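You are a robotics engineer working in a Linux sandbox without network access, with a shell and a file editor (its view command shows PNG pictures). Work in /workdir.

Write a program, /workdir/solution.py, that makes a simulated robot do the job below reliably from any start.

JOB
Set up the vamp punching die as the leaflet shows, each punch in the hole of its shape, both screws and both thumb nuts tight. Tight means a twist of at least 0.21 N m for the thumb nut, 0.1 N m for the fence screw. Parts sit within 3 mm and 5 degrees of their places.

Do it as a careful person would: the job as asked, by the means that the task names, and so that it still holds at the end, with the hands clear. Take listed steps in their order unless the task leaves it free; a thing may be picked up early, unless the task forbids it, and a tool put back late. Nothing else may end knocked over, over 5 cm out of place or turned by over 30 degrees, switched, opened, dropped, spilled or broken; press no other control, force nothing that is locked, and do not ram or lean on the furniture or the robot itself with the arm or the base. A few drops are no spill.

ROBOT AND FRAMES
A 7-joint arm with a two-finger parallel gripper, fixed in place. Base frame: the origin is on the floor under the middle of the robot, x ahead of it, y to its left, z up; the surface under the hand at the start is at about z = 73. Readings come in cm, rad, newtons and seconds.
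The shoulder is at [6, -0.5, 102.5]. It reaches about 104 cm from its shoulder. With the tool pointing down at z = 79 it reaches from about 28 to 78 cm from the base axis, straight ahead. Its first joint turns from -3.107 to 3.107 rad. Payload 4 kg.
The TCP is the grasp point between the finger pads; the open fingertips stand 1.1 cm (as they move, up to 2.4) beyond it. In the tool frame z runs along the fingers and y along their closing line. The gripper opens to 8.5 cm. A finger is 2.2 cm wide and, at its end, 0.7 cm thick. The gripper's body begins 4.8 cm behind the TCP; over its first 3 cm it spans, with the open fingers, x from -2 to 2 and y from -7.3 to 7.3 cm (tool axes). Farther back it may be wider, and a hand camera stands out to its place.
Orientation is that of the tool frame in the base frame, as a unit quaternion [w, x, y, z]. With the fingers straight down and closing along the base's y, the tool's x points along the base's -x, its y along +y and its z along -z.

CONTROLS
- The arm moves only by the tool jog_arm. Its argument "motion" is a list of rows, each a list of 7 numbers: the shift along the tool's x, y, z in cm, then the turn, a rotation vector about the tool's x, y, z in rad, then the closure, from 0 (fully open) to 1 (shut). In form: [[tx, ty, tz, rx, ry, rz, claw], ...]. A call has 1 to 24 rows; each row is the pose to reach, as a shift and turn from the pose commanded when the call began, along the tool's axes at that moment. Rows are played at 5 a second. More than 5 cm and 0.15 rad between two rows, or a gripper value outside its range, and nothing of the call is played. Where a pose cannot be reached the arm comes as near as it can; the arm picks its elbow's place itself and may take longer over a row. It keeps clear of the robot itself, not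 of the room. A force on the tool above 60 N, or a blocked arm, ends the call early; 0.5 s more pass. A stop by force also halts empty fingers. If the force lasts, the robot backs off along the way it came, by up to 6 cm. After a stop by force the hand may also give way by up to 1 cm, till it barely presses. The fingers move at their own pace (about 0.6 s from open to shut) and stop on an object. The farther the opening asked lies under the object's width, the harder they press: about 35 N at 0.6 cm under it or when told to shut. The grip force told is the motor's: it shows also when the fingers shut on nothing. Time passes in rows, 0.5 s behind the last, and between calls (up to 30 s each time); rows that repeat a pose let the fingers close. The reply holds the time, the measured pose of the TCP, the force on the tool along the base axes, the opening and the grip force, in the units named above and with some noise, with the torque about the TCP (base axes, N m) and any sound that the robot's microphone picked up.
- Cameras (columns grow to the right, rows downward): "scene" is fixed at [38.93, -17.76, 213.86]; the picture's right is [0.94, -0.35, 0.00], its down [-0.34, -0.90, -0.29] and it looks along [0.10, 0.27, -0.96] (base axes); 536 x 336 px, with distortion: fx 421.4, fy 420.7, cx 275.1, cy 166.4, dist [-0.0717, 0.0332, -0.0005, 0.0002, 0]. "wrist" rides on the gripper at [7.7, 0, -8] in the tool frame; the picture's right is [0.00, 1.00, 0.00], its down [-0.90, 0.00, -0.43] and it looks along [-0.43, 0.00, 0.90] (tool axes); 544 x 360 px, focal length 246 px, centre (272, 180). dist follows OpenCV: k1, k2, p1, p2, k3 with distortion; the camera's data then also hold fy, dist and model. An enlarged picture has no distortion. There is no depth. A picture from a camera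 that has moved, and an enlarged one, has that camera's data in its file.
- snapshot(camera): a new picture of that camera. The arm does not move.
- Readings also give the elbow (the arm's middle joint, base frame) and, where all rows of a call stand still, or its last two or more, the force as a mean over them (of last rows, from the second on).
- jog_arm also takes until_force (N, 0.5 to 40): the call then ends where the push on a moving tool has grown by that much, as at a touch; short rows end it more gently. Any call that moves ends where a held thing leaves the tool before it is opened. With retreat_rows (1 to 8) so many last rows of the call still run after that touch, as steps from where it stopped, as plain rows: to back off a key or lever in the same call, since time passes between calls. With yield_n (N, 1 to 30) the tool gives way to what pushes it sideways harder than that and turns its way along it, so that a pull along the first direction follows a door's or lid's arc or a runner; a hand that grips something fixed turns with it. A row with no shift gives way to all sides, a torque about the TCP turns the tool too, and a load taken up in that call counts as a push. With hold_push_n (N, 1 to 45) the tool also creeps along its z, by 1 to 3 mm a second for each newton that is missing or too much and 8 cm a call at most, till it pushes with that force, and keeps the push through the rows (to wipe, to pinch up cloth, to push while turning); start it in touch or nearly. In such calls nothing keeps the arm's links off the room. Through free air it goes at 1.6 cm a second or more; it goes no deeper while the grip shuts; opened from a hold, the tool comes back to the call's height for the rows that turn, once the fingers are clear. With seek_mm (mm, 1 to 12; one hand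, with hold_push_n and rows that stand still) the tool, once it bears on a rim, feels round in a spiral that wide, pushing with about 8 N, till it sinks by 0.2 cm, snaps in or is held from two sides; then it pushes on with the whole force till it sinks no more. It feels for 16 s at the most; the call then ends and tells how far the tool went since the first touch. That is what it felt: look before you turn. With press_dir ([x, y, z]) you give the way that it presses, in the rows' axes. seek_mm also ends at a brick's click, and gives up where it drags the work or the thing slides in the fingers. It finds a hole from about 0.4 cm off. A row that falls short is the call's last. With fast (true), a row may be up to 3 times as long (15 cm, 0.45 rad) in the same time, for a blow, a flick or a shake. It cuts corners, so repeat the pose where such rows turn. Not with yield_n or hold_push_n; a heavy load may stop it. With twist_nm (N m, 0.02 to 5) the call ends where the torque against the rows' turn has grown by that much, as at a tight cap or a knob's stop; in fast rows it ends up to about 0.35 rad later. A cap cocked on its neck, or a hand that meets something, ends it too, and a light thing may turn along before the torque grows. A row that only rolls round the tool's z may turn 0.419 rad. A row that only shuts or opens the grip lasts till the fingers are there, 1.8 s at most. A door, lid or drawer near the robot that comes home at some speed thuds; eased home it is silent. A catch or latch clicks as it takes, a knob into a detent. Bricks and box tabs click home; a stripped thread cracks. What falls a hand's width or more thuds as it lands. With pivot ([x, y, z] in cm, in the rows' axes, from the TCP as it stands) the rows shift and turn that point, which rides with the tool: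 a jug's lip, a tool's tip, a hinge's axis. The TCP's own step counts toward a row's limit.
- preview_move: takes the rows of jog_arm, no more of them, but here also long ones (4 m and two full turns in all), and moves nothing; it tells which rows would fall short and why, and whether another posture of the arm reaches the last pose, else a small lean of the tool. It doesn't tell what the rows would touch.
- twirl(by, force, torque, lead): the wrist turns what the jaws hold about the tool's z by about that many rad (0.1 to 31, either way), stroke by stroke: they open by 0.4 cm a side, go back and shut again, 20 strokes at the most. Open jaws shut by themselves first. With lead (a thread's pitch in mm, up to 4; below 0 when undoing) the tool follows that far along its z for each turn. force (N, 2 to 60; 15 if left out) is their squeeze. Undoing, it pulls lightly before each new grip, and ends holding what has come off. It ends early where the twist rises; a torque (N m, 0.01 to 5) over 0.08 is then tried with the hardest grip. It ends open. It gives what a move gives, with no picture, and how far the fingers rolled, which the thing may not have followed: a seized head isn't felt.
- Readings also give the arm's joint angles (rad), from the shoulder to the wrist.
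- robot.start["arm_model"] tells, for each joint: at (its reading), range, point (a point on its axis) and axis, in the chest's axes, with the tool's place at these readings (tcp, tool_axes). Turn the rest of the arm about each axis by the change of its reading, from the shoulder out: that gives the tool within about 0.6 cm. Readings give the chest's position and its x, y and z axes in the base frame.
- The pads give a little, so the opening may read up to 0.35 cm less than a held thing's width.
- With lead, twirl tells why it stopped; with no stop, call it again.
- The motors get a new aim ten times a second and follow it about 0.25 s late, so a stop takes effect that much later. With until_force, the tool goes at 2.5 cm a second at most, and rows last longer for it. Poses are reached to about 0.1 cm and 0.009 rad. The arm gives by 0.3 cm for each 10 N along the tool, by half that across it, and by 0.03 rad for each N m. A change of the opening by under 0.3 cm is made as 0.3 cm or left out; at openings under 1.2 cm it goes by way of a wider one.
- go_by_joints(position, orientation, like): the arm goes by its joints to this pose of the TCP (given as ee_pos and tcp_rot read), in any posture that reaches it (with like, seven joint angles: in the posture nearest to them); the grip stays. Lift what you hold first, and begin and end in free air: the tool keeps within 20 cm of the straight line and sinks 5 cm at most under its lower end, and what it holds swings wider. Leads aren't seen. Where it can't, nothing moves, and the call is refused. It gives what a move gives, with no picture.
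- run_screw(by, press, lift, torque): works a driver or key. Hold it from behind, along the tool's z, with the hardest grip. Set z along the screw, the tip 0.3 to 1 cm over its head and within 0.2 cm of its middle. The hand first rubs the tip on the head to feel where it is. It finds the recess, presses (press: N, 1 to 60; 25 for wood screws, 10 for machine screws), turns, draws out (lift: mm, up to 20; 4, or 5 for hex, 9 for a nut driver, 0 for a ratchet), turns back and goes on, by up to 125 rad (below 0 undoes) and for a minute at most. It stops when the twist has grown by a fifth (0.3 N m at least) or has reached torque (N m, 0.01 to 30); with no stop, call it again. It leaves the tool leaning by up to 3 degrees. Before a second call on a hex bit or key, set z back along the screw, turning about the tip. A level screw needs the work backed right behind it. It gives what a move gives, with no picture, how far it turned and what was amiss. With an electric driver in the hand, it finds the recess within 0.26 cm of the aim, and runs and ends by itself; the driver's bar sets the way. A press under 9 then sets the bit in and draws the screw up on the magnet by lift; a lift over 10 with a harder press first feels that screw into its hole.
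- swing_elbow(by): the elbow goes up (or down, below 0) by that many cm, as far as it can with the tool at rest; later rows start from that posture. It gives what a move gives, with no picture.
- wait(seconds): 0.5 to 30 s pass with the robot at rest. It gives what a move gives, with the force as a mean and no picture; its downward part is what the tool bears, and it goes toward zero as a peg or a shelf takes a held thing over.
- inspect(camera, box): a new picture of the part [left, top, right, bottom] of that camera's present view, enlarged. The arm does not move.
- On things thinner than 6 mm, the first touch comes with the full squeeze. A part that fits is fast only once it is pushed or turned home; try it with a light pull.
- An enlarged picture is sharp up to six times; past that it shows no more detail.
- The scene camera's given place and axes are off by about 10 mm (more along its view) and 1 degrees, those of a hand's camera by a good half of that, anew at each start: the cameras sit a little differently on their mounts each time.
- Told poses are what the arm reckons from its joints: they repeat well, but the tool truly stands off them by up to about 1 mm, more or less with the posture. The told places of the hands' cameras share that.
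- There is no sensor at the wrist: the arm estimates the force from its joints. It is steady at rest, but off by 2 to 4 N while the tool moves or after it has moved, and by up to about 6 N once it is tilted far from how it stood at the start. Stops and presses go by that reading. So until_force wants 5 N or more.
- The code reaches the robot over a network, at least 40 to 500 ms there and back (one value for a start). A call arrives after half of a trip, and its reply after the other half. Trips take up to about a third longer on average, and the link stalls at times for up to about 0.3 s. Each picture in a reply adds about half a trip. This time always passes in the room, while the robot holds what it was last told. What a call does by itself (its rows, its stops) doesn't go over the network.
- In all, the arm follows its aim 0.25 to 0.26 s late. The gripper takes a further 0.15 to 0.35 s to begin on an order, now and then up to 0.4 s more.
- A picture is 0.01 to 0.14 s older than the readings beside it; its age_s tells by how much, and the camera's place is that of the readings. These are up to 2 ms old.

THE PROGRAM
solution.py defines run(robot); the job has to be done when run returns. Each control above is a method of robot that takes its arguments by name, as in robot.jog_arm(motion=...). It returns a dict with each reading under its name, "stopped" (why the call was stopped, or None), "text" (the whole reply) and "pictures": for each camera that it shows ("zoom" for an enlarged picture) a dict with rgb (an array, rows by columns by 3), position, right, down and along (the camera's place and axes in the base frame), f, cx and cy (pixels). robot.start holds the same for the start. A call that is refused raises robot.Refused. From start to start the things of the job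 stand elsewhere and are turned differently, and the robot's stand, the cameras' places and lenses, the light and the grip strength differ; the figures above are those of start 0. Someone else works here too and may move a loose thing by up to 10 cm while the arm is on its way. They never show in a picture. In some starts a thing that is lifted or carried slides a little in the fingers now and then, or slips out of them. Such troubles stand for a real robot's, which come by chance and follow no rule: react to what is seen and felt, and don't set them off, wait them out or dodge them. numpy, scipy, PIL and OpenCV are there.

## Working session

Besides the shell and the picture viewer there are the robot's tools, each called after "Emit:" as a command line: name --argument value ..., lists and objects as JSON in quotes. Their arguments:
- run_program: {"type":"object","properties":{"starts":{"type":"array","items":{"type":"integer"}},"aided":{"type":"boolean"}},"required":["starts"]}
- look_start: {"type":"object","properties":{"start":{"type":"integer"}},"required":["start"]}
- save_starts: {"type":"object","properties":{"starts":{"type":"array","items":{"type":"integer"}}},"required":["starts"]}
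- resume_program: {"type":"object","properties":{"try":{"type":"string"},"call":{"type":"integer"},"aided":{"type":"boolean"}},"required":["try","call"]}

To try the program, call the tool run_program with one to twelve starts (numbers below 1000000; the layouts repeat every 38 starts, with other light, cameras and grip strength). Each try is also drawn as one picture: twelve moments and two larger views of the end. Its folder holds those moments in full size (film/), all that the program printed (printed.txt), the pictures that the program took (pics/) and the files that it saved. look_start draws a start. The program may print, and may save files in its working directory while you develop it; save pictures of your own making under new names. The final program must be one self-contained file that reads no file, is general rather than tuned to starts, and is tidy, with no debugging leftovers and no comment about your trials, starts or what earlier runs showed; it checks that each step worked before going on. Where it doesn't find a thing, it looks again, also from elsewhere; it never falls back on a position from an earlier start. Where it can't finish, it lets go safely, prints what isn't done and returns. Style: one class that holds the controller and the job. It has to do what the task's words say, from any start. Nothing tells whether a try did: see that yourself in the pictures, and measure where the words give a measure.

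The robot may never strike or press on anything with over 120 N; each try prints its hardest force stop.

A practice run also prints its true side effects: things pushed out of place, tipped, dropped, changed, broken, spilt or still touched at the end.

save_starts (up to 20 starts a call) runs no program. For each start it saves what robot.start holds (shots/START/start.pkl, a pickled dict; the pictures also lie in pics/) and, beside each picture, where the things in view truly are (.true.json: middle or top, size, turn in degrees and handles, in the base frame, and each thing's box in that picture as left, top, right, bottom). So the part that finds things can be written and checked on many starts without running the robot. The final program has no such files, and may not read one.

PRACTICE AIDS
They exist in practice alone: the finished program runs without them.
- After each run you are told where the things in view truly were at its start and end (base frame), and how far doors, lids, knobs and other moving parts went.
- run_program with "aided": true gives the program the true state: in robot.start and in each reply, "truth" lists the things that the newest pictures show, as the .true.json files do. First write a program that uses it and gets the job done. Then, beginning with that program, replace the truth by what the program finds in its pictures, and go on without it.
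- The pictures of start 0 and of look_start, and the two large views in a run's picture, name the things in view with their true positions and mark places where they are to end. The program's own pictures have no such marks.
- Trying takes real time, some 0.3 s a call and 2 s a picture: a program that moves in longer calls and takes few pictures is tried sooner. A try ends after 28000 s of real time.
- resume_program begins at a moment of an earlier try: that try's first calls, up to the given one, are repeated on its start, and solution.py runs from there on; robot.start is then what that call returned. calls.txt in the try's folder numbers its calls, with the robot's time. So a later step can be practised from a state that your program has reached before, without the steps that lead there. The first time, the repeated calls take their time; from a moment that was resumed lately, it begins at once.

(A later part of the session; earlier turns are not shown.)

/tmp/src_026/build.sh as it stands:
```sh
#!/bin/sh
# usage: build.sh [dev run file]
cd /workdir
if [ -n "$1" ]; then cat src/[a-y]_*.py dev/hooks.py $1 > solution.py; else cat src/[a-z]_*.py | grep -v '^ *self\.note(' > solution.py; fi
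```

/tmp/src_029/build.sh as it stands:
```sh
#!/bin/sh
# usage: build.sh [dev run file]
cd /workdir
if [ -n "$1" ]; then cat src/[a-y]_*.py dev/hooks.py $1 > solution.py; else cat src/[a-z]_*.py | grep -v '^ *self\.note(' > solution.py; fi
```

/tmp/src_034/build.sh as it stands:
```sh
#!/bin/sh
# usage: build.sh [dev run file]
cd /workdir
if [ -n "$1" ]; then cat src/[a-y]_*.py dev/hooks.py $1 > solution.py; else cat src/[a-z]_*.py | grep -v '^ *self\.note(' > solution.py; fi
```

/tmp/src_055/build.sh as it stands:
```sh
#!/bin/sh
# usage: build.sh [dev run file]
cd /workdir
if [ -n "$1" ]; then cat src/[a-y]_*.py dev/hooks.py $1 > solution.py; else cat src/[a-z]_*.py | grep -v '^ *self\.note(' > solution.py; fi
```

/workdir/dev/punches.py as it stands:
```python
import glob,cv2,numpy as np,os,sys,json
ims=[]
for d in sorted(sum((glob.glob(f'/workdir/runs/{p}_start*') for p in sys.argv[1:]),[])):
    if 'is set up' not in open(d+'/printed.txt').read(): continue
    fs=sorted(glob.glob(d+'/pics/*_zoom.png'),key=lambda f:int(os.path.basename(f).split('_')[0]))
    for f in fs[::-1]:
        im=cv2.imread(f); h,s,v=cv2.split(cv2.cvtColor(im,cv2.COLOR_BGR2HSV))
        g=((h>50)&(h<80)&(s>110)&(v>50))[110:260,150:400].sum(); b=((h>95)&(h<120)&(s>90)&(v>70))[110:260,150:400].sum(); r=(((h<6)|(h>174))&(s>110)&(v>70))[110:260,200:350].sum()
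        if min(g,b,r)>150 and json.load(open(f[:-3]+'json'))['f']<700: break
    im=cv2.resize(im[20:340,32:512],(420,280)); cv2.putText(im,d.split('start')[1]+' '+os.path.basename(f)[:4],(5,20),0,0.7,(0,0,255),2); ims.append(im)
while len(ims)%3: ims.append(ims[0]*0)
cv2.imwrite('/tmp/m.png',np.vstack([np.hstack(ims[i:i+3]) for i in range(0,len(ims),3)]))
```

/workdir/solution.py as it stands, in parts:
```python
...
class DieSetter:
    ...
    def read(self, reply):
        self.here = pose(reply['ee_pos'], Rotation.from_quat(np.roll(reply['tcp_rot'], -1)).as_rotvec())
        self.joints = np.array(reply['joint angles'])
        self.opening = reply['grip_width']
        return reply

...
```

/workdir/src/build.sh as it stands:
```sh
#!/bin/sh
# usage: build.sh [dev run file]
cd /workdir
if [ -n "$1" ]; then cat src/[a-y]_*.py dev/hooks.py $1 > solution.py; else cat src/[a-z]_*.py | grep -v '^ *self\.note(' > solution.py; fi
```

View /tmp/m.png

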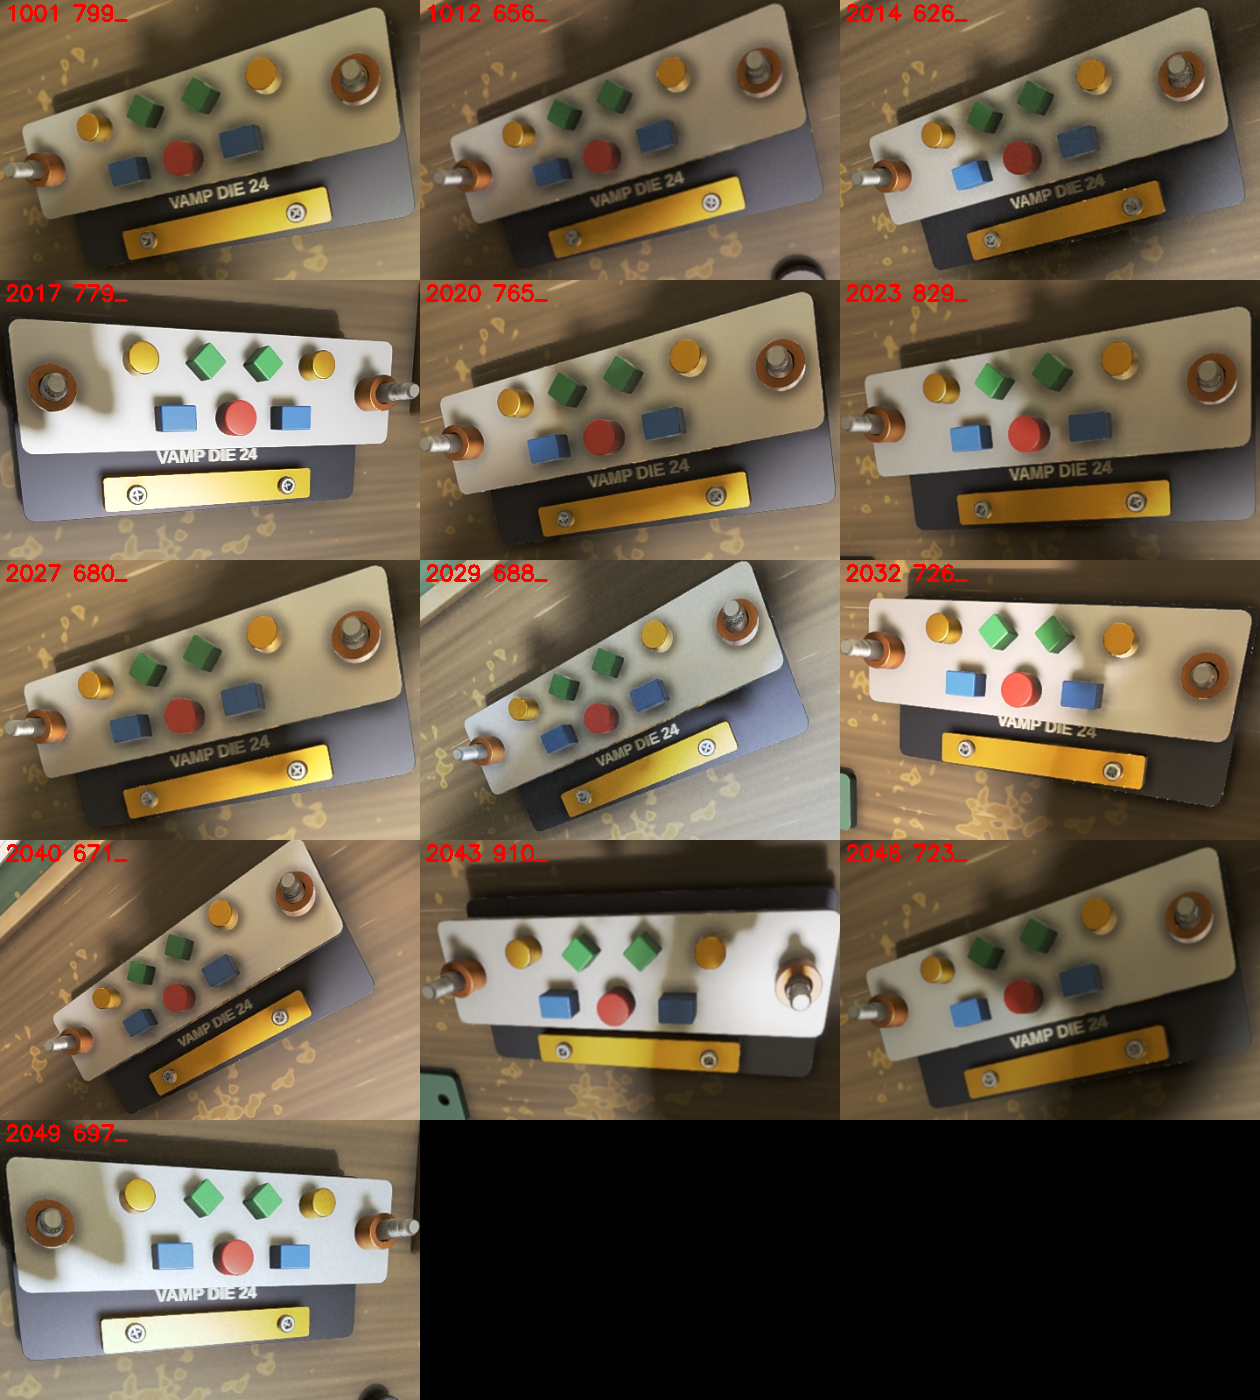

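View /workdir/runs/056_start2049/film.png

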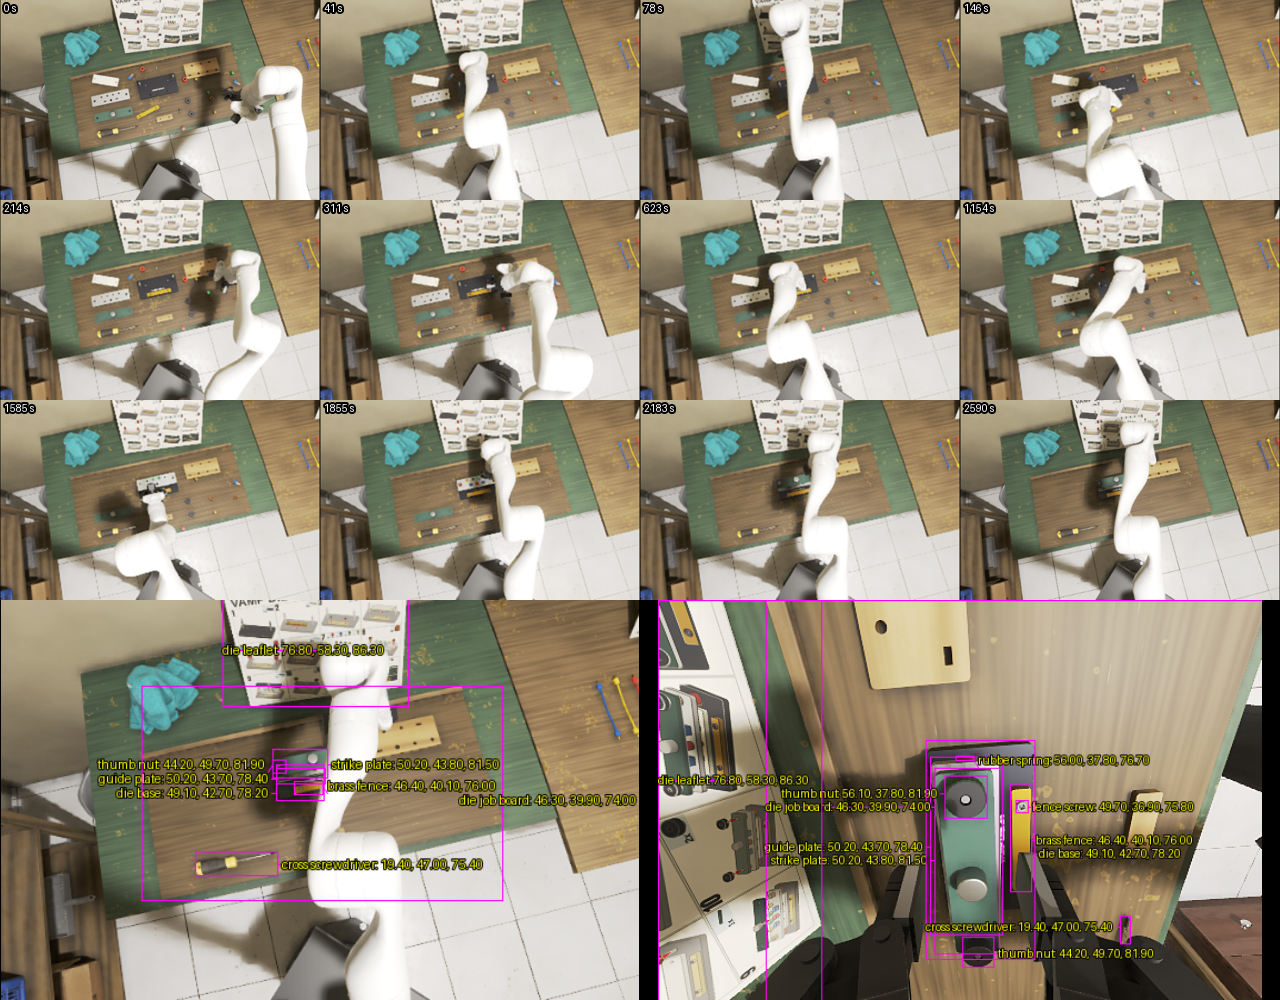

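```bash
cd /workdir && sh src/build.sh && python3 -c "import ast;ast.parse(open('solution.py').read())" && awk 'length>120' solution.py | wc -l && diff /tmp/solution_055.py solution.py; rm -rf /tmp/src_057; cp -r src /tmp/src_057; cp solution.py /tmp/solution_057.py; python3 -c "
s=[3801,7604,11407,15210,19014,22817,26622,30425,34228,38031,41834]
print([x%38 for x in s])"
```

```text
0
672c672,673
<         for place in places[:10 if sort.turns == 1 else 6]:
---
>         # The screwdriver's long edges also fit the board's rail, so only its best outline is followed up.
>         for place in places[:1 if sort is DRIVER else 10 if sort.turns == 1 else 6]:
1703c1704
<                 if self.shift(other, None):
---
>                 if self.shift(other, None) or self.drag(other):
1773a1775
>             step.tries, self.outdated = step.tries + 1, True
[1, 4, 7, 10, 14, 17, 22, 25, 28, 31, 34]
```

Emit:
run_program --starts '[2035,3801,7604,11407,15210,19014,22817,26622,30425,34228,38031,41834]'

```text
start 2035: the program ran to its end; ended at 3433 s after 1512 calls; force stops 0; side effects: none; picture: runs/058_start2035/film.png
truly, at the start (base frame, cm): nylon pad middle [58.5, 7.5, 74.4], turned -90.0 degrees; brass fence middle [63.0, 1.6, 74.4], turned 90.0 degrees; guide plate middle [49.5, 10.5, 74.4], turned -90.0 degrees; strike plate middle [40.5, 10.5, 75.1], turned -90.0 degrees; round punch middle [50.7, -28.5, 75.7], turned 53.0 degrees; diamond punch middle [38.9, -51.7, 75.7], turned -74.0 degrees; diamond punch middle [66.5, -52.9, 74.8], turned 67.0 degrees; slot punch middle [34.6, -25.4, 74.5], turned -115.0 degrees; slot punch middle [60.0, -46.1, 74.5], turned -7.0 degrees; large punch middle [25.9, -19.1, 74.8], turned 100.0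 degrees; rubber spring middle [61.9, -20.7, 75.1], turned -26.0 degrees; bronze bush middle [36.6, -38.8, 74.6], turned 67.0 degrees; rubber spring middle [36.1, -11.8, 75.1], turned 158.0 degrees; bronze bush middle [42.4, -54.9, 74.6], turned -146.0 degrees; thumb nut middle [59.4, -12.4, 74.7], turned 55.0 degrees; fence screw middle [47.8, -2.4, 74.3], turned 30.0 degrees
truly, at the end (base frame, cm): nylon pad middle [51.5, -14.6, 76.0], turned 90.0 degrees; brass fence middle [46.3, -14.4, 76.0], turned 91.0 degrees; guide plate middle [51.5, -14.6, 78.4], turned -90.0 degrees; strike plate middle [51.5, -14.6, 81.5], turned 90.0 degrees; thumb nut middle [51.5, -6.1, 81.9], turned 46.0 degrees; fence screw middle [46.3, -10.0, 75.8], turned -87.0 degrees; thumb nut middle [51.5, -22.9, 81.9], turned 105.0 degrees; fence screw middle [46.3, -19.0, 75.8], turned -150.0 degrees; die base middle [50.0, -14.5, 78.2], turned -90.0 degrees; die job board middle [46.0, -14.5, 74.0], turned -90.0 degrees; cross screwdriver middle [32.0, 9.5, 75.4], turned -90.0 degrees; die leaflet middle [80.0, -19.6, 86.3], turned -96.0 degrees; teal t-shirt middle [81.3, 22.4, 76.2], its own corners (two of the hem, then the upper outer ends) [[73.4, 22.0, 73.1], [80.6, 22.8, 73.1], [86.2, 12.6, 73.1], [75.8, 30.1, 73.1]], the middle of its top edge [89.7, 20.2, 73.5], 20% lying open
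The die is set up; both screws and both thumb nuts are tight.

start 3801: the program ran to its end; ended at 2299 s after 899 calls; force stops 0; side effects: none; picture: runs/058_start3801/film.png
truly, at the start (base frame, cm): nylon pad middle [46.7, 50.2, 74.4], turned -45.0 degrees; brass fence middle [54.0, 12.0, 74.4], turned 46.0 degrees; guide plate middle [38.2, 46.0, 74.4], turned -45.0 degrees; strike plate middle [31.8, 39.6, 75.1], turned -45.0 degrees; round punch middle [77.0, 10.7, 75.7], turned -45.0 degrees; round punch middle [74.0, 29.3, 75.7], turned -93.0 degrees; diamond punch middle [81.3, 20.0, 75.7], turned 5.0 degrees; slot punch middle [40.5, 23.3, 74.5], turned -47.0 degrees; slot punch middle [67.7, -1.3, 74.5], turned 167.0 degrees; large punch middle [72.2, 7.7, 75.7], turned 147.0 degrees; rubber spring middle [70.1, 22.0, 75.1], turned -174.0 degrees; bronze bush middle [54.4, 2.3, 74.6], turned 26.0 degrees; rubber spring middle [66.1, 36.7, 75.1], turned 121.0 degrees; bronze bush middle [88.7, 9.5, 74.6], turned 36.0 degrees; thumb nut middle [58.8, 10.9, 74.7], turned -45.0 degrees; fence screw middle [54.9, 7.5, 74.3], turned -43.0 degrees
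truly, at the end (base frame, cm): nylon pad middle [57.3, 29.6, 76.0], turned 135.0 degrees; brass fence middle [53.6, 26.0, 76.0], turned -45.0 degrees; guide plate middle [57.3, 29.7, 78.4], turned -45.0 degrees; strike plate middle [57.2, 29.7, 81.5], turned 135.0 degrees; round punch middle [61.5, 27.3, 78.4], turned -45.0 degrees; diamond punch middle [57.2, 31.7, 78.4], turned 0.0 degrees; thumb nut middle [63.2, 23.7, 81.9], turned -65.0 degrees; fence screw middle [56.8, 22.8, 75.8], turned -26.0 degrees; thumb nut middle [51.4, 35.6, 81.9], turned -60.0 degrees; fence screw middle [50.4, 29.2, 75.8], turned -39.0 degrees; die base middle [56.2, 28.6, 78.2], turned -45.0 degrees; die job board middle [53.4, 25.8, 74.0], turned -45.0 degrees; die leaflet middle [83.3, 40.2, 86.3], turned -46.0 degrees; cross screwdriver middle [26.5, 32.9, 75.4], turned -45.0 degrees
The die is set up; both screws and both thumb nuts are tight.

start 7604: the program ran to its end; ended at 2343 s after 854 calls; force stops 0; side effects: none; picture: runs/058_start7604/film.png
truly, at the start (base frame, cm): nylon pad middle [46.7, 43.1, 74.4], turned -45.0 degrees; brass fence middle [48.1, 14.6, 74.4], turned -78.0 degrees; guide plate middle [38.2, 38.9, 74.4], turned -45.0 degrees; strike plate middle [31.8, 32.5, 75.1], turned -45.0 degrees; round punch middle [49.5, 3.1, 75.7], turned -141.0 degrees; round punch middle [78.4, 17.3, 75.7], turned -22.0 degrees; diamond punch middle [69.6, -15.8, 75.7], turned -2.0 degrees; diamond punch middle [55.2, -8.9, 75.7], turned 45.0 degrees; slot punch middle [60.0, 29.3, 74.5], turned 32.0 degrees; slot punch middle [86.4, -1.2, 74.5], turned -162.0 degrees; large punch middle [39.3, 7.1, 75.7], turned 135.0 degrees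; rubber spring middle [56.3, 3.7, 75.1], turned 41.0 degrees; bronze bush middle [52.8, -0.4, 74.6], turned 148.0 degrees; rubber spring middle [53.1, 7.0, 75.1], turned 29.0 degrees; bronze bush middle [75.7, -13.9, 74.6], turned -4.0 degrees; thumb nut middle [71.5, 18.0, 74.7], turned 135.0 degrees
truly, at the end (base frame, cm): nylon pad middle [57.3, 22.5, 76.0], turned 135.0 degrees; brass fence middle [53.5, 19.0, 76.0], turned 136.0 degrees; guide plate middle [57.3, 22.6, 78.4], turned -45.0 degrees; strike plate middle [57.3, 22.6, 81.5], turned 135.0 degrees; thumb nut middle [51.3, 28.5, 81.9], turned 152.0 degrees; fence screw middle [50.4, 22.1, 75.8], turned 2.0 degrees; thumb nut middle [63.2, 16.7, 81.9], turned 61.0 degrees; fence screw middle [56.8, 15.7, 75.8], turned -5.0 degrees; die base middle [56.2, 21.5, 78.2], turned -45.0 degrees; die job board middle [53.4, 18.7, 74.0], turned -45.0 degrees; cross screwdriver middle [26.5, 25.8, 75.4], turned -45.0 degrees; die leaflet middle [83.6, 38.1, 86.3], turned -42.0 degrees; teal t-shirt middle [52.3, 69.8, 76.2], its own corners (two of the hem, then the upper outer ends) [[47.0, 63.9, 73.1], [51.5, 69.6, 73.1], [62.7, 66.3, 73.1], [42.9, 71.4, 73.1]], the middle of its top edge [59.8, 74.1, 73.5], 20% lying open
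The die is set up; both screws and both thumb nuts are tight.

start 11407: the program ran to its end; ended at 2356 s after 902 calls; force stops 1, the hardest at 60 N; side effects: none; picture: runs/058_start11407/film.png
truly, at the start (base frame, cm): nylon pad middle [43.1, 46.7, 74.4], turned -45.0 degrees; brass fence middle [46.2, 14.5, 74.4], turned 87.0 degrees; guide plate middle [34.6, 42.4, 74.4], turned -45.0 degrees; strike plate middle [28.3, 36.1, 75.1], turned -45.0 degrees; round punch middle [57.9, -0.4, 75.7], turned -174.0 degrees; round punch middle [53.9, 42.1, 75.7], turned 58.0 degrees; diamond punch middle [67.0, -12.5, 75.7], turned -45.0 degrees; diamond punch middle [62.1, 1.1, 75.7], turned -104.0 degrees; slot punch middle [56.4, 33.9, 74.5], turned 8.0 degrees; slot punch middle [70.9, -11.7, 74.5], turned -120.0 degrees; large punch middle [77.1, 17.2, 75.7], turned -78.0 degrees; rubber spring middle [73.8, 19.6, 75.1], turned 164.0 degrees; bronze bush middle [41.9, 7.4, 74.6], turned 51.0 degrees; rubber spring middle [61.7, 28.2, 75.1], turned -90.0 degrees; bronze bush middle [72.8, 2.7, 74.6], turned -169.0 degrees; thumb nut middle [65.5, 8.6, 74.7], turned -108.0 degrees
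truly, at the end (base frame, cm): brass fence middle [50.2, 22.6, 76.0], turned -44.0 degrees; guide plate middle [53.8, 26.3, 78.4], turned -45.0 degrees; strike plate middle [53.9, 26.3, 81.5], turned 134.0 degrees; rubber spring middle [59.8, 20.3, 76.7], turned 50.0 degrees; thumb nut middle [47.9, 32.3, 81.9], turned -119.0 degrees; fence screw middle [47.0, 25.8, 75.8], turned -9.0 degrees; thumb nut middle [59.7, 20.3, 81.9], turned 137.0 degrees; fence screw middle [53.3, 19.4, 75.8], turned 46.0 degrees; die base middle [52.8, 25.2, 78.2], turned -45.0 degrees; die job board middle [49.9, 22.3, 74.0], turned -45.0 degrees; die leaflet middle [78.7, 40.4, 86.3], turned -46.0 degrees; cross screwdriver middle [23.0, 29.4, 75.4], turned -45.0 degrees
The die is set up; both screws and both thumb nuts are tight.

start 15210: the program ran to its end; ended at 2542 s after 874 calls; force stops 0; side effects: none; picture: runs/058_start15210/film.png
truly, at the start (base frame, cm): nylon pad middle [39.6, 64.3, 74.4], turned -45.0 degrees; brass fence middle [51.1, 59.2, 74.4], turned -46.0 degrees; guide plate middle [31.1, 60.1, 74.4], turned -45.0 degrees; strike plate middle [24.8, 53.7, 75.1], turned -45.0 degrees; round punch middle [60.1, 14.7, 75.7], turned -99.0 degrees; round punch middle [46.3, 28.8, 75.7], turned 149.0 degrees; diamond punch middle [68.3, 17.9, 75.7], turned 125.0 degrees; diamond punch middle [83.3, 25.7, 75.7], turned 160.0 degrees; slot punch middle [49.2, 55.1, 74.5], turned 3.0 degrees; slot punch middle [75.9, 16.2, 74.5], turned 79.0 degrees; large punch middle [79.1, 30.2, 75.7], turned 128.0 degrees; rubber spring middle [51.4, 29.5, 75.1], turned -117.0 degrees; bronze bush middle [59.4, 20.5, 74.6], turned -175.0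 degrees; rubber spring middle [32.3, 35.9, 75.1], turned -20.0 degrees; bronze bush middle [66.5, 12.1, 74.6], turned -134.0 degrees; thumb nut middle [63.2, 43.0, 74.7], turned 146.0 degrees
truly, at the end (base frame, cm): nylon pad middle [50.2, 43.8, 76.0], turned -45.0 degrees; brass fence middle [46.4, 40.2, 76.0], turned 135.0 degrees; guide plate middle [50.2, 43.8, 78.4], turned -46.0 degrees; strike plate middle [50.2, 43.8, 81.5], turned -45.0 degrees; thumb nut middle [44.3, 49.7, 81.9], turned 114.0 degrees; fence screw middle [43.3, 43.3, 75.8], turned -172.0 degrees; thumb nut middle [56.1, 37.8, 81.9], turned 68.0 degrees; fence screw middle [49.7, 36.9, 75.8], turned 10.0 degrees; die base middle [49.1, 42.7, 78.2], turned -45.0 degrees; die job board middle [46.3, 39.9, 74.0], turned -45.0 degrees; die leaflet middle [72.2, 59.1, 86.3], turned -42.0 degrees; cross screwdriver middle [19.5, 47.0, 75.4], turned -45.0 degrees; teal t-shirt middle [45.2, 91.0, 76.2], its own corners (two of the hem, then the upper outer ends) [[39.9, 85.1, 73.1], [44.4, 90.8, 73.1], [55.6, 87.5, 73.1], [35.9, 92.6, 73.1]], the middle of its top edge [52.7, 95.4, 73.5], 20% lying open
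The die is set up; both screws and both thumb nuts are tight.

start 19014: the program ran to its end; ended at 2246 s after 884 calls; force stops 0; side effects: none; picture: runs/058_start19014/film.png
truly, at the start (base frame, cm): nylon pad middle [44.7, 51.2, 74.4], turned 141.0 degrees; brass fence middle [50.8, 16.9, 74.4], turned -26.0 degrees; guide plate middle [38.2, 46.0, 74.4], turned -45.0 degrees; strike plate middle [31.8, 39.6, 75.1], turned -45.0 degrees; round punch middle [63.5, -5.2, 75.7], turned 42.0 degrees; round punch middle [58.1, 40.6, 75.7], turned -122.0 degrees; diamond punch middle [86.3, 6.2, 75.7], turned -150.0 degrees; diamond punch middle [89.2, 13.3, 75.7], turned 97.0 degrees; slot punch middle [42.9, 21.2, 74.5], turned -97.0 degrees; slot punch middle [75.0, 1.6, 74.5], turned -64.0 degrees; large punch middle [48.7, 5.7, 75.7], turned 74.0 degrees; rubber spring middle [55.1, 45.2, 75.1], turned -148.0 degrees; bronze bush middle [72.4, 8.8, 74.6], turned -62.0 degrees; rubber spring middle [71.2, 29.2, 75.1], turned -167.0 degrees; bronze bush middle [69.4, -0.2, 74.6], turned -64.0 degrees; thumb nut middle [59.8, 4.3, 74.7], turned -27.0 degrees
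truly, at the end (base frame, cm): nylon pad middle [57.2, 29.7, 76.0], turned -45.0 degrees; brass fence middle [53.6, 26.0, 76.0], turned -44.0 degrees; guide plate middle [57.3, 29.7, 78.4], turned -45.0 degrees; strike plate middle [57.2, 29.7, 81.5], turned 135.0 degrees; thumb nut middle [51.4, 35.7, 81.9], turned -15.0 degrees; fence screw middle [50.4, 29.2, 75.8], turned -74.0 degrees; thumb nut middle [63.2, 23.7, 81.9], turned 178.0 degrees; fence screw middle [56.8, 22.8, 75.8], turned -17.0 degrees; die base middle [56.2, 28.6, 78.2], turned -45.0 degrees; die job board middle [53.4, 25.8, 74.0], turned -45.0 degrees; cross screwdriver middle [26.5, 32.9, 75.4], turned -45.0 degrees; die leaflet middle [82.7, 43.2, 86.3], turned -51.0 degrees; teal t-shirt middle [52.3, 76.9, 76.2], its own corners (two of the hem, then the upper outer ends) [[47.0, 71.0, 73.1], [51.5, 76.7, 73.1], [62.7, 73.4, 73.1], [42.9, 78.4, 73.1]], the middle of its top edge [59.8, 81.2, 73.5], 20% lying open
The die is set up; both screws and both thumb nuts are tight.

start 22817: the program ran to its end; ended at 2326 s after 868 calls; force stops 0; side effects: none; picture: runs/058_start22817/film.png
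truly, at the start (base frame, cm): nylon pad middle [58.5, 2.5, 74.4], turned -90.0 degrees; brass fence middle [39.6, -17.5, 74.4], turned 95.0 degrees; guide plate middle [49.5, 5.5, 74.4], turned -90.0 degrees; strike plate middle [40.5, 5.5, 75.1], turned -90.0 degrees; round punch middle [41.6, -44.5, 75.7], turned -93.0 degrees; round punch middle [52.1, -33.9, 75.7], turned -15.0 degrees; diamond punch middle [56.0, -54.9, 75.7], turned -24.0 degrees; diamond punch middle [61.6, -57.9, 75.7], turned 7.0 degrees; slot punch middle [59.5, -31.7, 74.5], turned -44.0 degrees; slot punch middle [42.6, -47.8, 74.5], turned -17.0 degrees; large punch middle [49.5, -41.3, 75.7], turned 152.0 degrees; rubber spring middle [35.1, -40.3, 75.1], turned 4.0 degrees; bronze bush middle [29.9, -22.7, 74.6], turned 172.0 degrees; rubber spring middle [44.2, -34.2, 75.1], turned 35.0 degrees; bronze bush middle [60.5, -51.6, 74.6], turned 47.0 degrees; thumb nut middle [58.0, -27.8, 74.7], turned 94.0 degrees
truly, at the end (base frame, cm): brass fence middle [46.3, -19.5, 76.0], turned 91.0 degrees; guide plate middle [51.5, -19.5, 78.4], turned -90.0 degrees; strike plate middle [51.5, -19.4, 81.5], turned 90.0 degrees; round punch middle [52.8, -24.1, 78.4], turned -91.0 degrees; thumb nut middle [51.5, -11.1, 81.9], turned 67.0 degrees; fence screw middle [46.3, -24.0, 75.8], turned -9.0 degrees; thumb nut middle [51.5, -27.9, 81.9], turned 38.0 degrees; die base middle [50.0, -19.5, 78.2], turned -90.0 degrees; die job board middle [46.0, -19.5, 74.0], turned -90.0 degrees; die leaflet middle [77.6, -17.2, 86.3], turned -91.0 degrees; cross screwdriver middle [32.0, 4.5, 75.4], turned -90.0 degrees
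The die is set up; both screws and both thumb nuts are tight.

start 26622: the program ran to its end; ended at 2077 s after 802 calls; force stops 0; side effects: none; picture: runs/058_start26622/film.png
truly, at the start (base frame, cm): nylon pad middle [43.1, 46.7, 74.4], turned -45.0 degrees; brass fence middle [48.9, 16.7, 74.4], turned 126.0 degrees; guide plate middle [34.7, 42.4, 74.4], turned -45.0 degrees; strike plate middle [28.3, 36.1, 75.1], turned -45.0 degrees; round punch middle [65.5, 7.4, 75.7], turned -150.0 degrees; round punch middle [57.4, 35.7, 75.7], turned 174.0 degrees; diamond punch middle [81.8, -4.3, 75.7], turned -55.0 degrees; diamond punch middle [88.5, 8.1, 75.7], turned -98.0 degrees; slot punch middle [64.9, 23.6, 74.5], turned 102.0 degrees; slot punch middle [63.6, -7.5, 74.5], turned 15.0 degrees; large punch middle [60.2, -4.0, 75.7], turned -100.0 degrees; rubber spring middle [61.3, 28.9, 75.1], turned -52.0 degrees; bronze bush middle [59.1, -9.6, 74.6], turned 128.0 degrees; rubber spring middle [49.0, 8.1, 75.1], turned 4.0 degrees; bronze bush middle [69.4, 1.1, 74.6], turned 179.0 degrees; thumb nut middle [61.9, 12.8, 74.7], turned 113.0 degrees
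truly, at the end (base frame, cm): nylon pad middle [53.8, 26.1, 76.0], turned 135.0 degrees; brass fence middle [50.1, 22.5, 76.0], turned 135.0 degrees; guide plate middle [53.8, 26.1, 78.4], turned -45.0 degrees; strike plate middle [53.8, 26.1, 81.5], turned 135.0 degrees; thumb nut middle [47.8, 32.1, 81.9], turned 142.0 degrees; fence screw middle [46.9, 25.7, 75.8], turned -65.0 degrees; thumb nut middle [59.7, 20.2, 81.9], turned -9.0 degrees; fence screw middle [53.2, 19.3, 75.8], turned 21.0 degrees; die base middle [52.7, 25.1, 78.2], turned -45.0 degrees; die job board middle [49.9, 22.3, 74.0], turned -45.0 degrees; cross screwdriver middle [23.0, 29.4, 75.4], turned -45.0 degrees; die leaflet middle [72.6, 48.8, 86.3], turned -51.0 degrees; teal t-shirt middle [48.7, 73.4, 76.2], its own corners (two of the hem, then the upper outer ends) [[43.5, 67.4, 73.1], [47.9, 73.1, 73.1], [59.2, 69.9, 73.1], [39.4, 74.9, 73.1]], the middle of its top edge [56.2, 77.7, 73.5], 20% lying open
The die is set up; both screws and both thumb nuts are tight.

start 30425: the program ran to its end; ended at 2380 s after 892 calls; force stops 0; side effects: none; picture: runs/058_start30425/film.png
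truly, at the start (base frame, cm): nylon pad middle [39.6, 57.3, 74.4], turned -45.0 degrees; brass fence middle [34.9, 32.2, 74.4], turned -42.0 degrees; guide plate middle [31.1, 53.0, 74.4], turned -45.0 degrees; strike plate middle [24.7, 46.7, 75.1], turned -45.0 degrees; round punch middle [52.2, 8.1, 75.7], turned -5.0 degrees; round punch middle [61.0, 39.0, 75.7], turned -151.0 degrees; diamond punch middle [78.1, 15.8, 75.7], turned 124.0 degrees; diamond punch middle [80.8, 22.8, 75.7], turned -78.0 degrees; slot punch middle [64.3, 34.2, 74.5], turned 180.0 degrees; slot punch middle [63.1, 5.3, 74.5], turned -6.0 degrees; large punch middle [83.7, 20.2, 75.7], turned -12.0 degrees; rubber spring middle [42.1, 30.8, 75.1], turned 54.0 degrees; bronze bush middle [76.2, 25.5, 74.6], turned -106.0 degrees; rubber spring middle [42.9, 22.5, 75.1], turned -134.0 degrees; bronze bush middle [76.7, 8.6, 74.6], turned 105.0 degrees; thumb nut middle [49.3, 16.2, 74.7], turned 168.0 degrees
truly, at the end (base frame, cm): brass fence middle [46.5, 33.1, 76.0], turned 135.0 degrees; guide plate middle [50.2, 36.8, 78.4], turned -45.0 degrees; strike plate middle [50.2, 36.8, 81.5], turned 135.0 degrees; thumb nut middle [44.3, 42.7, 81.9], turned 164.0 degrees; fence screw middle [49.7, 29.9, 75.8], turned 72.0 degrees; thumb nut middle [56.1, 30.8, 81.9], turned -93.0 degrees; fence screw middle [43.3, 36.3, 75.8], turned 39.0 degrees; die base middle [49.1, 35.7, 78.2], turned -45.0 degrees; die job board middle [46.3, 32.9, 74.0], turned -45.0 degrees; die leaflet middle [71.8, 55.9, 86.3], turned -38.0 degrees; cross screwdriver middle [19.4, 40.0, 75.4], turned -45.0 degrees
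The die is set up; both screws and both thumb nuts are tight.

start 34228: the program ran to its end; ended at 2228 s after 864 calls; force stops 0; side effects: none; picture: runs/058_start34228/film.png
truly, at the start (base frame, cm): nylon pad middle [41.4, 57.4, 74.4], turned 126.0 degrees; brass fence middle [35.0, 25.8, 74.4], turned -102.0 degrees; guide plate middle [34.7, 49.5, 74.4], turned -45.0 degrees; strike plate middle [28.3, 43.1, 75.1], turned -45.0 degrees; round punch middle [82.2, 19.6, 75.7], turned 29.0 degrees; round punch middle [69.8, 30.2, 75.7], turned 135.0 degrees; diamond punch middle [69.8, 2.7, 75.7], turned 158.0 degrees; diamond punch middle [68.8, 14.1, 75.7], turned 14.0 degrees; slot punch middle [64.4, 37.0, 74.5], turned -95.0 degrees; slot punch middle [65.7, -3.9, 74.5], turned -27.0 degrees; large punch middle [75.2, 24.0, 75.7], turned -133.0 degrees; rubber spring middle [55.8, 12.2, 75.1], turned -20.0 degrees; bronze bush middle [65.4, 8.0, 74.6], turned 28.0 degrees; rubber spring middle [46.2, 23.0, 75.1], turned -91.0 degrees; bronze bush middle [85.9, 7.5, 74.6], turned -88.0 degrees; thumb nut middle [51.6, 17.5, 74.7], turned 146.0 degrees
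truly, at the end (base frame, cm): brass fence middle [50.1, 29.6, 76.0], turned 136.0 degrees; guide plate middle [53.7, 33.3, 78.4], turned -45.0 degrees; strike plate middle [53.7, 33.3, 81.5], turned 135.0 degrees; thumb nut middle [47.8, 39.2, 81.9], turned 136.0 degrees; fence screw middle [53.2, 26.4, 75.8], turned 20.0 degrees; thumb nut middle [59.7, 27.3, 81.9], turned 17.0 degrees; fence screw middle [46.9, 32.7, 75.8], turned 39.0 degrees; die base middle [52.7, 32.2, 78.2], turned -45.0 degrees; die job board middle [49.9, 29.3, 74.0], turned -45.0 degrees; die leaflet middle [73.2, 53.2, 86.3], turned -47.0 degrees; cross screwdriver middle [23.0, 36.4, 75.4], turned -45.0 degrees; teal t-shirt middle [48.7, 80.4, 76.2], its own corners (two of the hem, then the upper outer ends) [[43.5, 74.5, 73.1], [47.9, 80.2, 73.1], [59.2, 76.9, 73.1], [39.4, 82.0, 73.1]], the middle of its top edge [56.2, 84.8, 73.5], 20% lying open
The die is set up; both screws and both thumb nuts are tight.

start 38031: the program ran to its end; ended at 2167 s after 833 calls; force stops 0; side effects: none; picture: runs/058_start38031/film.png
truly, at the start (base frame, cm): nylon pad middle [46.7, 57.3, 74.4], turned -45.0 degrees; brass fence middle [39.5, 29.1, 74.4], turned 32.0 degrees; guide plate middle [36.7, 55.6, 74.4], turned -49.0 degrees; strike plate middle [31.8, 46.7, 75.1], turned -45.0 degrees; round punch middle [89.0, 20.9, 75.7], turned 106.0 degrees; round punch middle [62.3, 39.9, 75.7], turned 107.0 degrees; diamond punch middle [71.3, -0.1, 75.7], turned -165.0 degrees; diamond punch middle [54.7, 12.3, 75.7], turned 33.0 degrees; slot punch middle [56.6, 22.7, 74.5], turned -15.0 degrees; slot punch middle [77.7, 11.8, 74.5], turned -131.0 degrees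; large punch middle [66.7, -1.1, 75.7], turned -125.0 degrees; rubber spring middle [59.3, 18.4, 75.1], turned -132.0 degrees; bronze bush middle [58.2, 3.5, 74.6], turned -171.0 degrees; rubber spring middle [66.4, 37.7, 75.1], turned -12.0 degrees; bronze bush middle [79.1, -0.2, 74.6], turned 94.0 degrees; thumb nut middle [71.9, 31.5, 74.7], turned -142.0 degrees
truly, at the end (base frame, cm): nylon pad middle [57.3, 36.8, 76.0], turned 135.0 degrees; brass fence middle [53.7, 33.1, 76.0], turned -45.0 degrees; guide plate middle [57.3, 36.8, 78.4], turned -45.0 degrees; strike plate middle [57.3, 36.8, 81.5], turned 135.0 degrees; thumb nut middle [63.2, 30.8, 81.9], turned -110.0 degrees; fence screw middle [56.8, 29.9, 75.8], turned 94.0 degrees; thumb nut middle [51.4, 42.7, 81.9], turned -155.0 degrees; fence screw middle [50.4, 36.3, 75.8], turned 91.0 degrees; die base middle [56.2, 35.7, 78.2], turned -45.0 degrees; die job board middle [53.4, 32.9, 74.0], turned -45.0 degrees; cross screwdriver middle [26.5, 40.0, 75.4], turned -45.0 degrees; die leaflet middle [77.6, 56.7, 86.3], turned -43.0 degrees; teal t-shirt middle [52.3, 84.0, 76.2], its own corners (two of the hem, then the upper outer ends) [[47.0, 78.0, 73.1], [51.5, 83.7, 73.1], [62.7, 80.5, 73.1], [43.0, 85.5, 73.1]], the middle of its top edge [59.8, 88.3, 73.5], 20% lying open
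The die is set up; both screws and both thumb nuts are tight.

start 41834: the program ran to its end; ended at 2434 s after 953 calls; force stops 0; side effects: none; picture: runs/058_start41834/film.png
truly, at the start (base frame, cm): nylon pad middle [41.6, 48.9, 74.4], turned -54.0 degrees; brass fence middle [50.1, 7.5, 74.4], turned -173.0 degrees; guide plate middle [34.7, 42.4, 74.4], turned -45.0 degrees; strike plate middle [28.3, 36.1, 75.1], turned -45.0 degrees; round punch middle [77.1, 15.6, 75.7], turned -10.0 degrees; round punch middle [62.8, 25.6, 75.7], turned 69.0 degrees; diamond punch middle [60.7, -7.0, 75.7], turned 150.0 degrees; diamond punch middle [59.6, -2.8, 75.7], turned -41.0 degrees; slot punch middle [64.4, 31.4, 74.5], turned 56.0 degrees; slot punch middle [73.9, -2.8, 74.5], turned 26.0 degrees; large punch middle [63.7, -2.1, 75.7], turned -171.0 degrees; rubber spring middle [61.7, 14.1, 75.1], turned 56.0 degrees; bronze bush middle [60.6, -11.5, 74.6], turned -119.0 degrees; rubber spring middle [67.5, 21.3, 75.1], turned -105.0 degrees; bronze bush middle [82.9, 5.6, 74.6], turned 143.0 degrees; thumb nut middle [59.4, 3.1, 74.7], turned -120.0 degrees
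truly, at the end (base frame, cm): nylon pad middle [53.8, 26.1, 76.0], turned 135.0 degrees; brass fence middle [50.0, 22.5, 76.0], turned 136.0 degrees; guide plate middle [53.7, 26.2, 78.4], turned -45.0 degrees; strike plate middle [53.7, 26.1, 81.5], turned 135.0 degrees; thumb nut middle [47.8, 32.1, 81.9], turned -99.0 degrees; fence screw middle [46.9, 25.7, 75.8], turned -179.0 degrees; thumb nut middle [59.7, 20.2, 81.9], turned 16.0 degrees; fence screw middle [53.2, 19.3, 75.8], turned 38.0 degrees; die base middle [52.7, 25.1, 78.2], turned -45.0 degrees; die job board middle [49.9, 22.3, 74.0], turned -45.0 degrees; cross screwdriver middle [23.0, 29.4, 75.4], turned -45.0 degrees; die leaflet middle [75.0, 45.3, 86.3], turned -52.0 degrees; teal t-shirt middle [48.7, 73.4, 76.2], its own corners (two of the hem, then the upper outer ends) [[43.5, 67.4, 73.1], [47.9, 73.1, 73.1], [59.2, 69.9, 73.1], [39.4, 74.9, 73.1]], the middle of its top edge [56.2, 77.7, 73.5], 20% lying open
The die is set up; both screws and both thumb nuts are tight.
```

```bash
cd /workdir; python3 dev/punches.py 058; for d in runs/058_start*; do echo $d twirls $(grep -c twirl $d/calls.txt) inspects $(grep -c inspect $d/calls.txt) longgaps $(awk '{if($2-p>18 && $4!="twirl")n++; p=$2}END{print n}' $d/calls.txt); done; awk 'NF>4' runs/058_start11407/calls.txt | head -20; cat runs/058_start11407/printed.txt; grep twirl runs/058_start11407/calls.txt | tr '\n' ';'
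```

```text
runs/058_start11407 twirls 12 inspects 289 longgaps 2
runs/058_start15210 twirls 13 inspects 281 longgaps 1
runs/058_start19014 twirls 12 inspects 296 longgaps 2
runs/058_start2035 twirls 12 inspects 545 longgaps 10
runs/058_start22817 twirls 14 inspects 280 longgaps 1
runs/058_start26622 twirls 12 inspects 263 longgaps 1
runs/058_start30425 twirls 13 inspects 296 longgaps 2
runs/058_start34228 twirls 12 inspects 288 longgaps 1
runs/058_start3801 twirls 12 inspects 299 longgaps 2
runs/058_start38031 twirls 12 inspects 275 longgaps 1
runs/058_start41834 twirls 13 inspects 323 longgaps 2
runs/058_start7604 twirls 12 inspects 275 longgaps 1
The die is set up; both screws and both thumb nuts are tight.
225 537.1 s twirl;240 622.0 s twirl;255 721.5 s twirl;269 814.3 s twirl;284 883.5 s twirl;297 965.3 s twirl;760 1890.7 s twirl;775 1976.4 s twirl;792 2064.7 s twirl;807 2150.6 s twirl;822 2202.5 s twirl;837 2264.9 s twirl;
```

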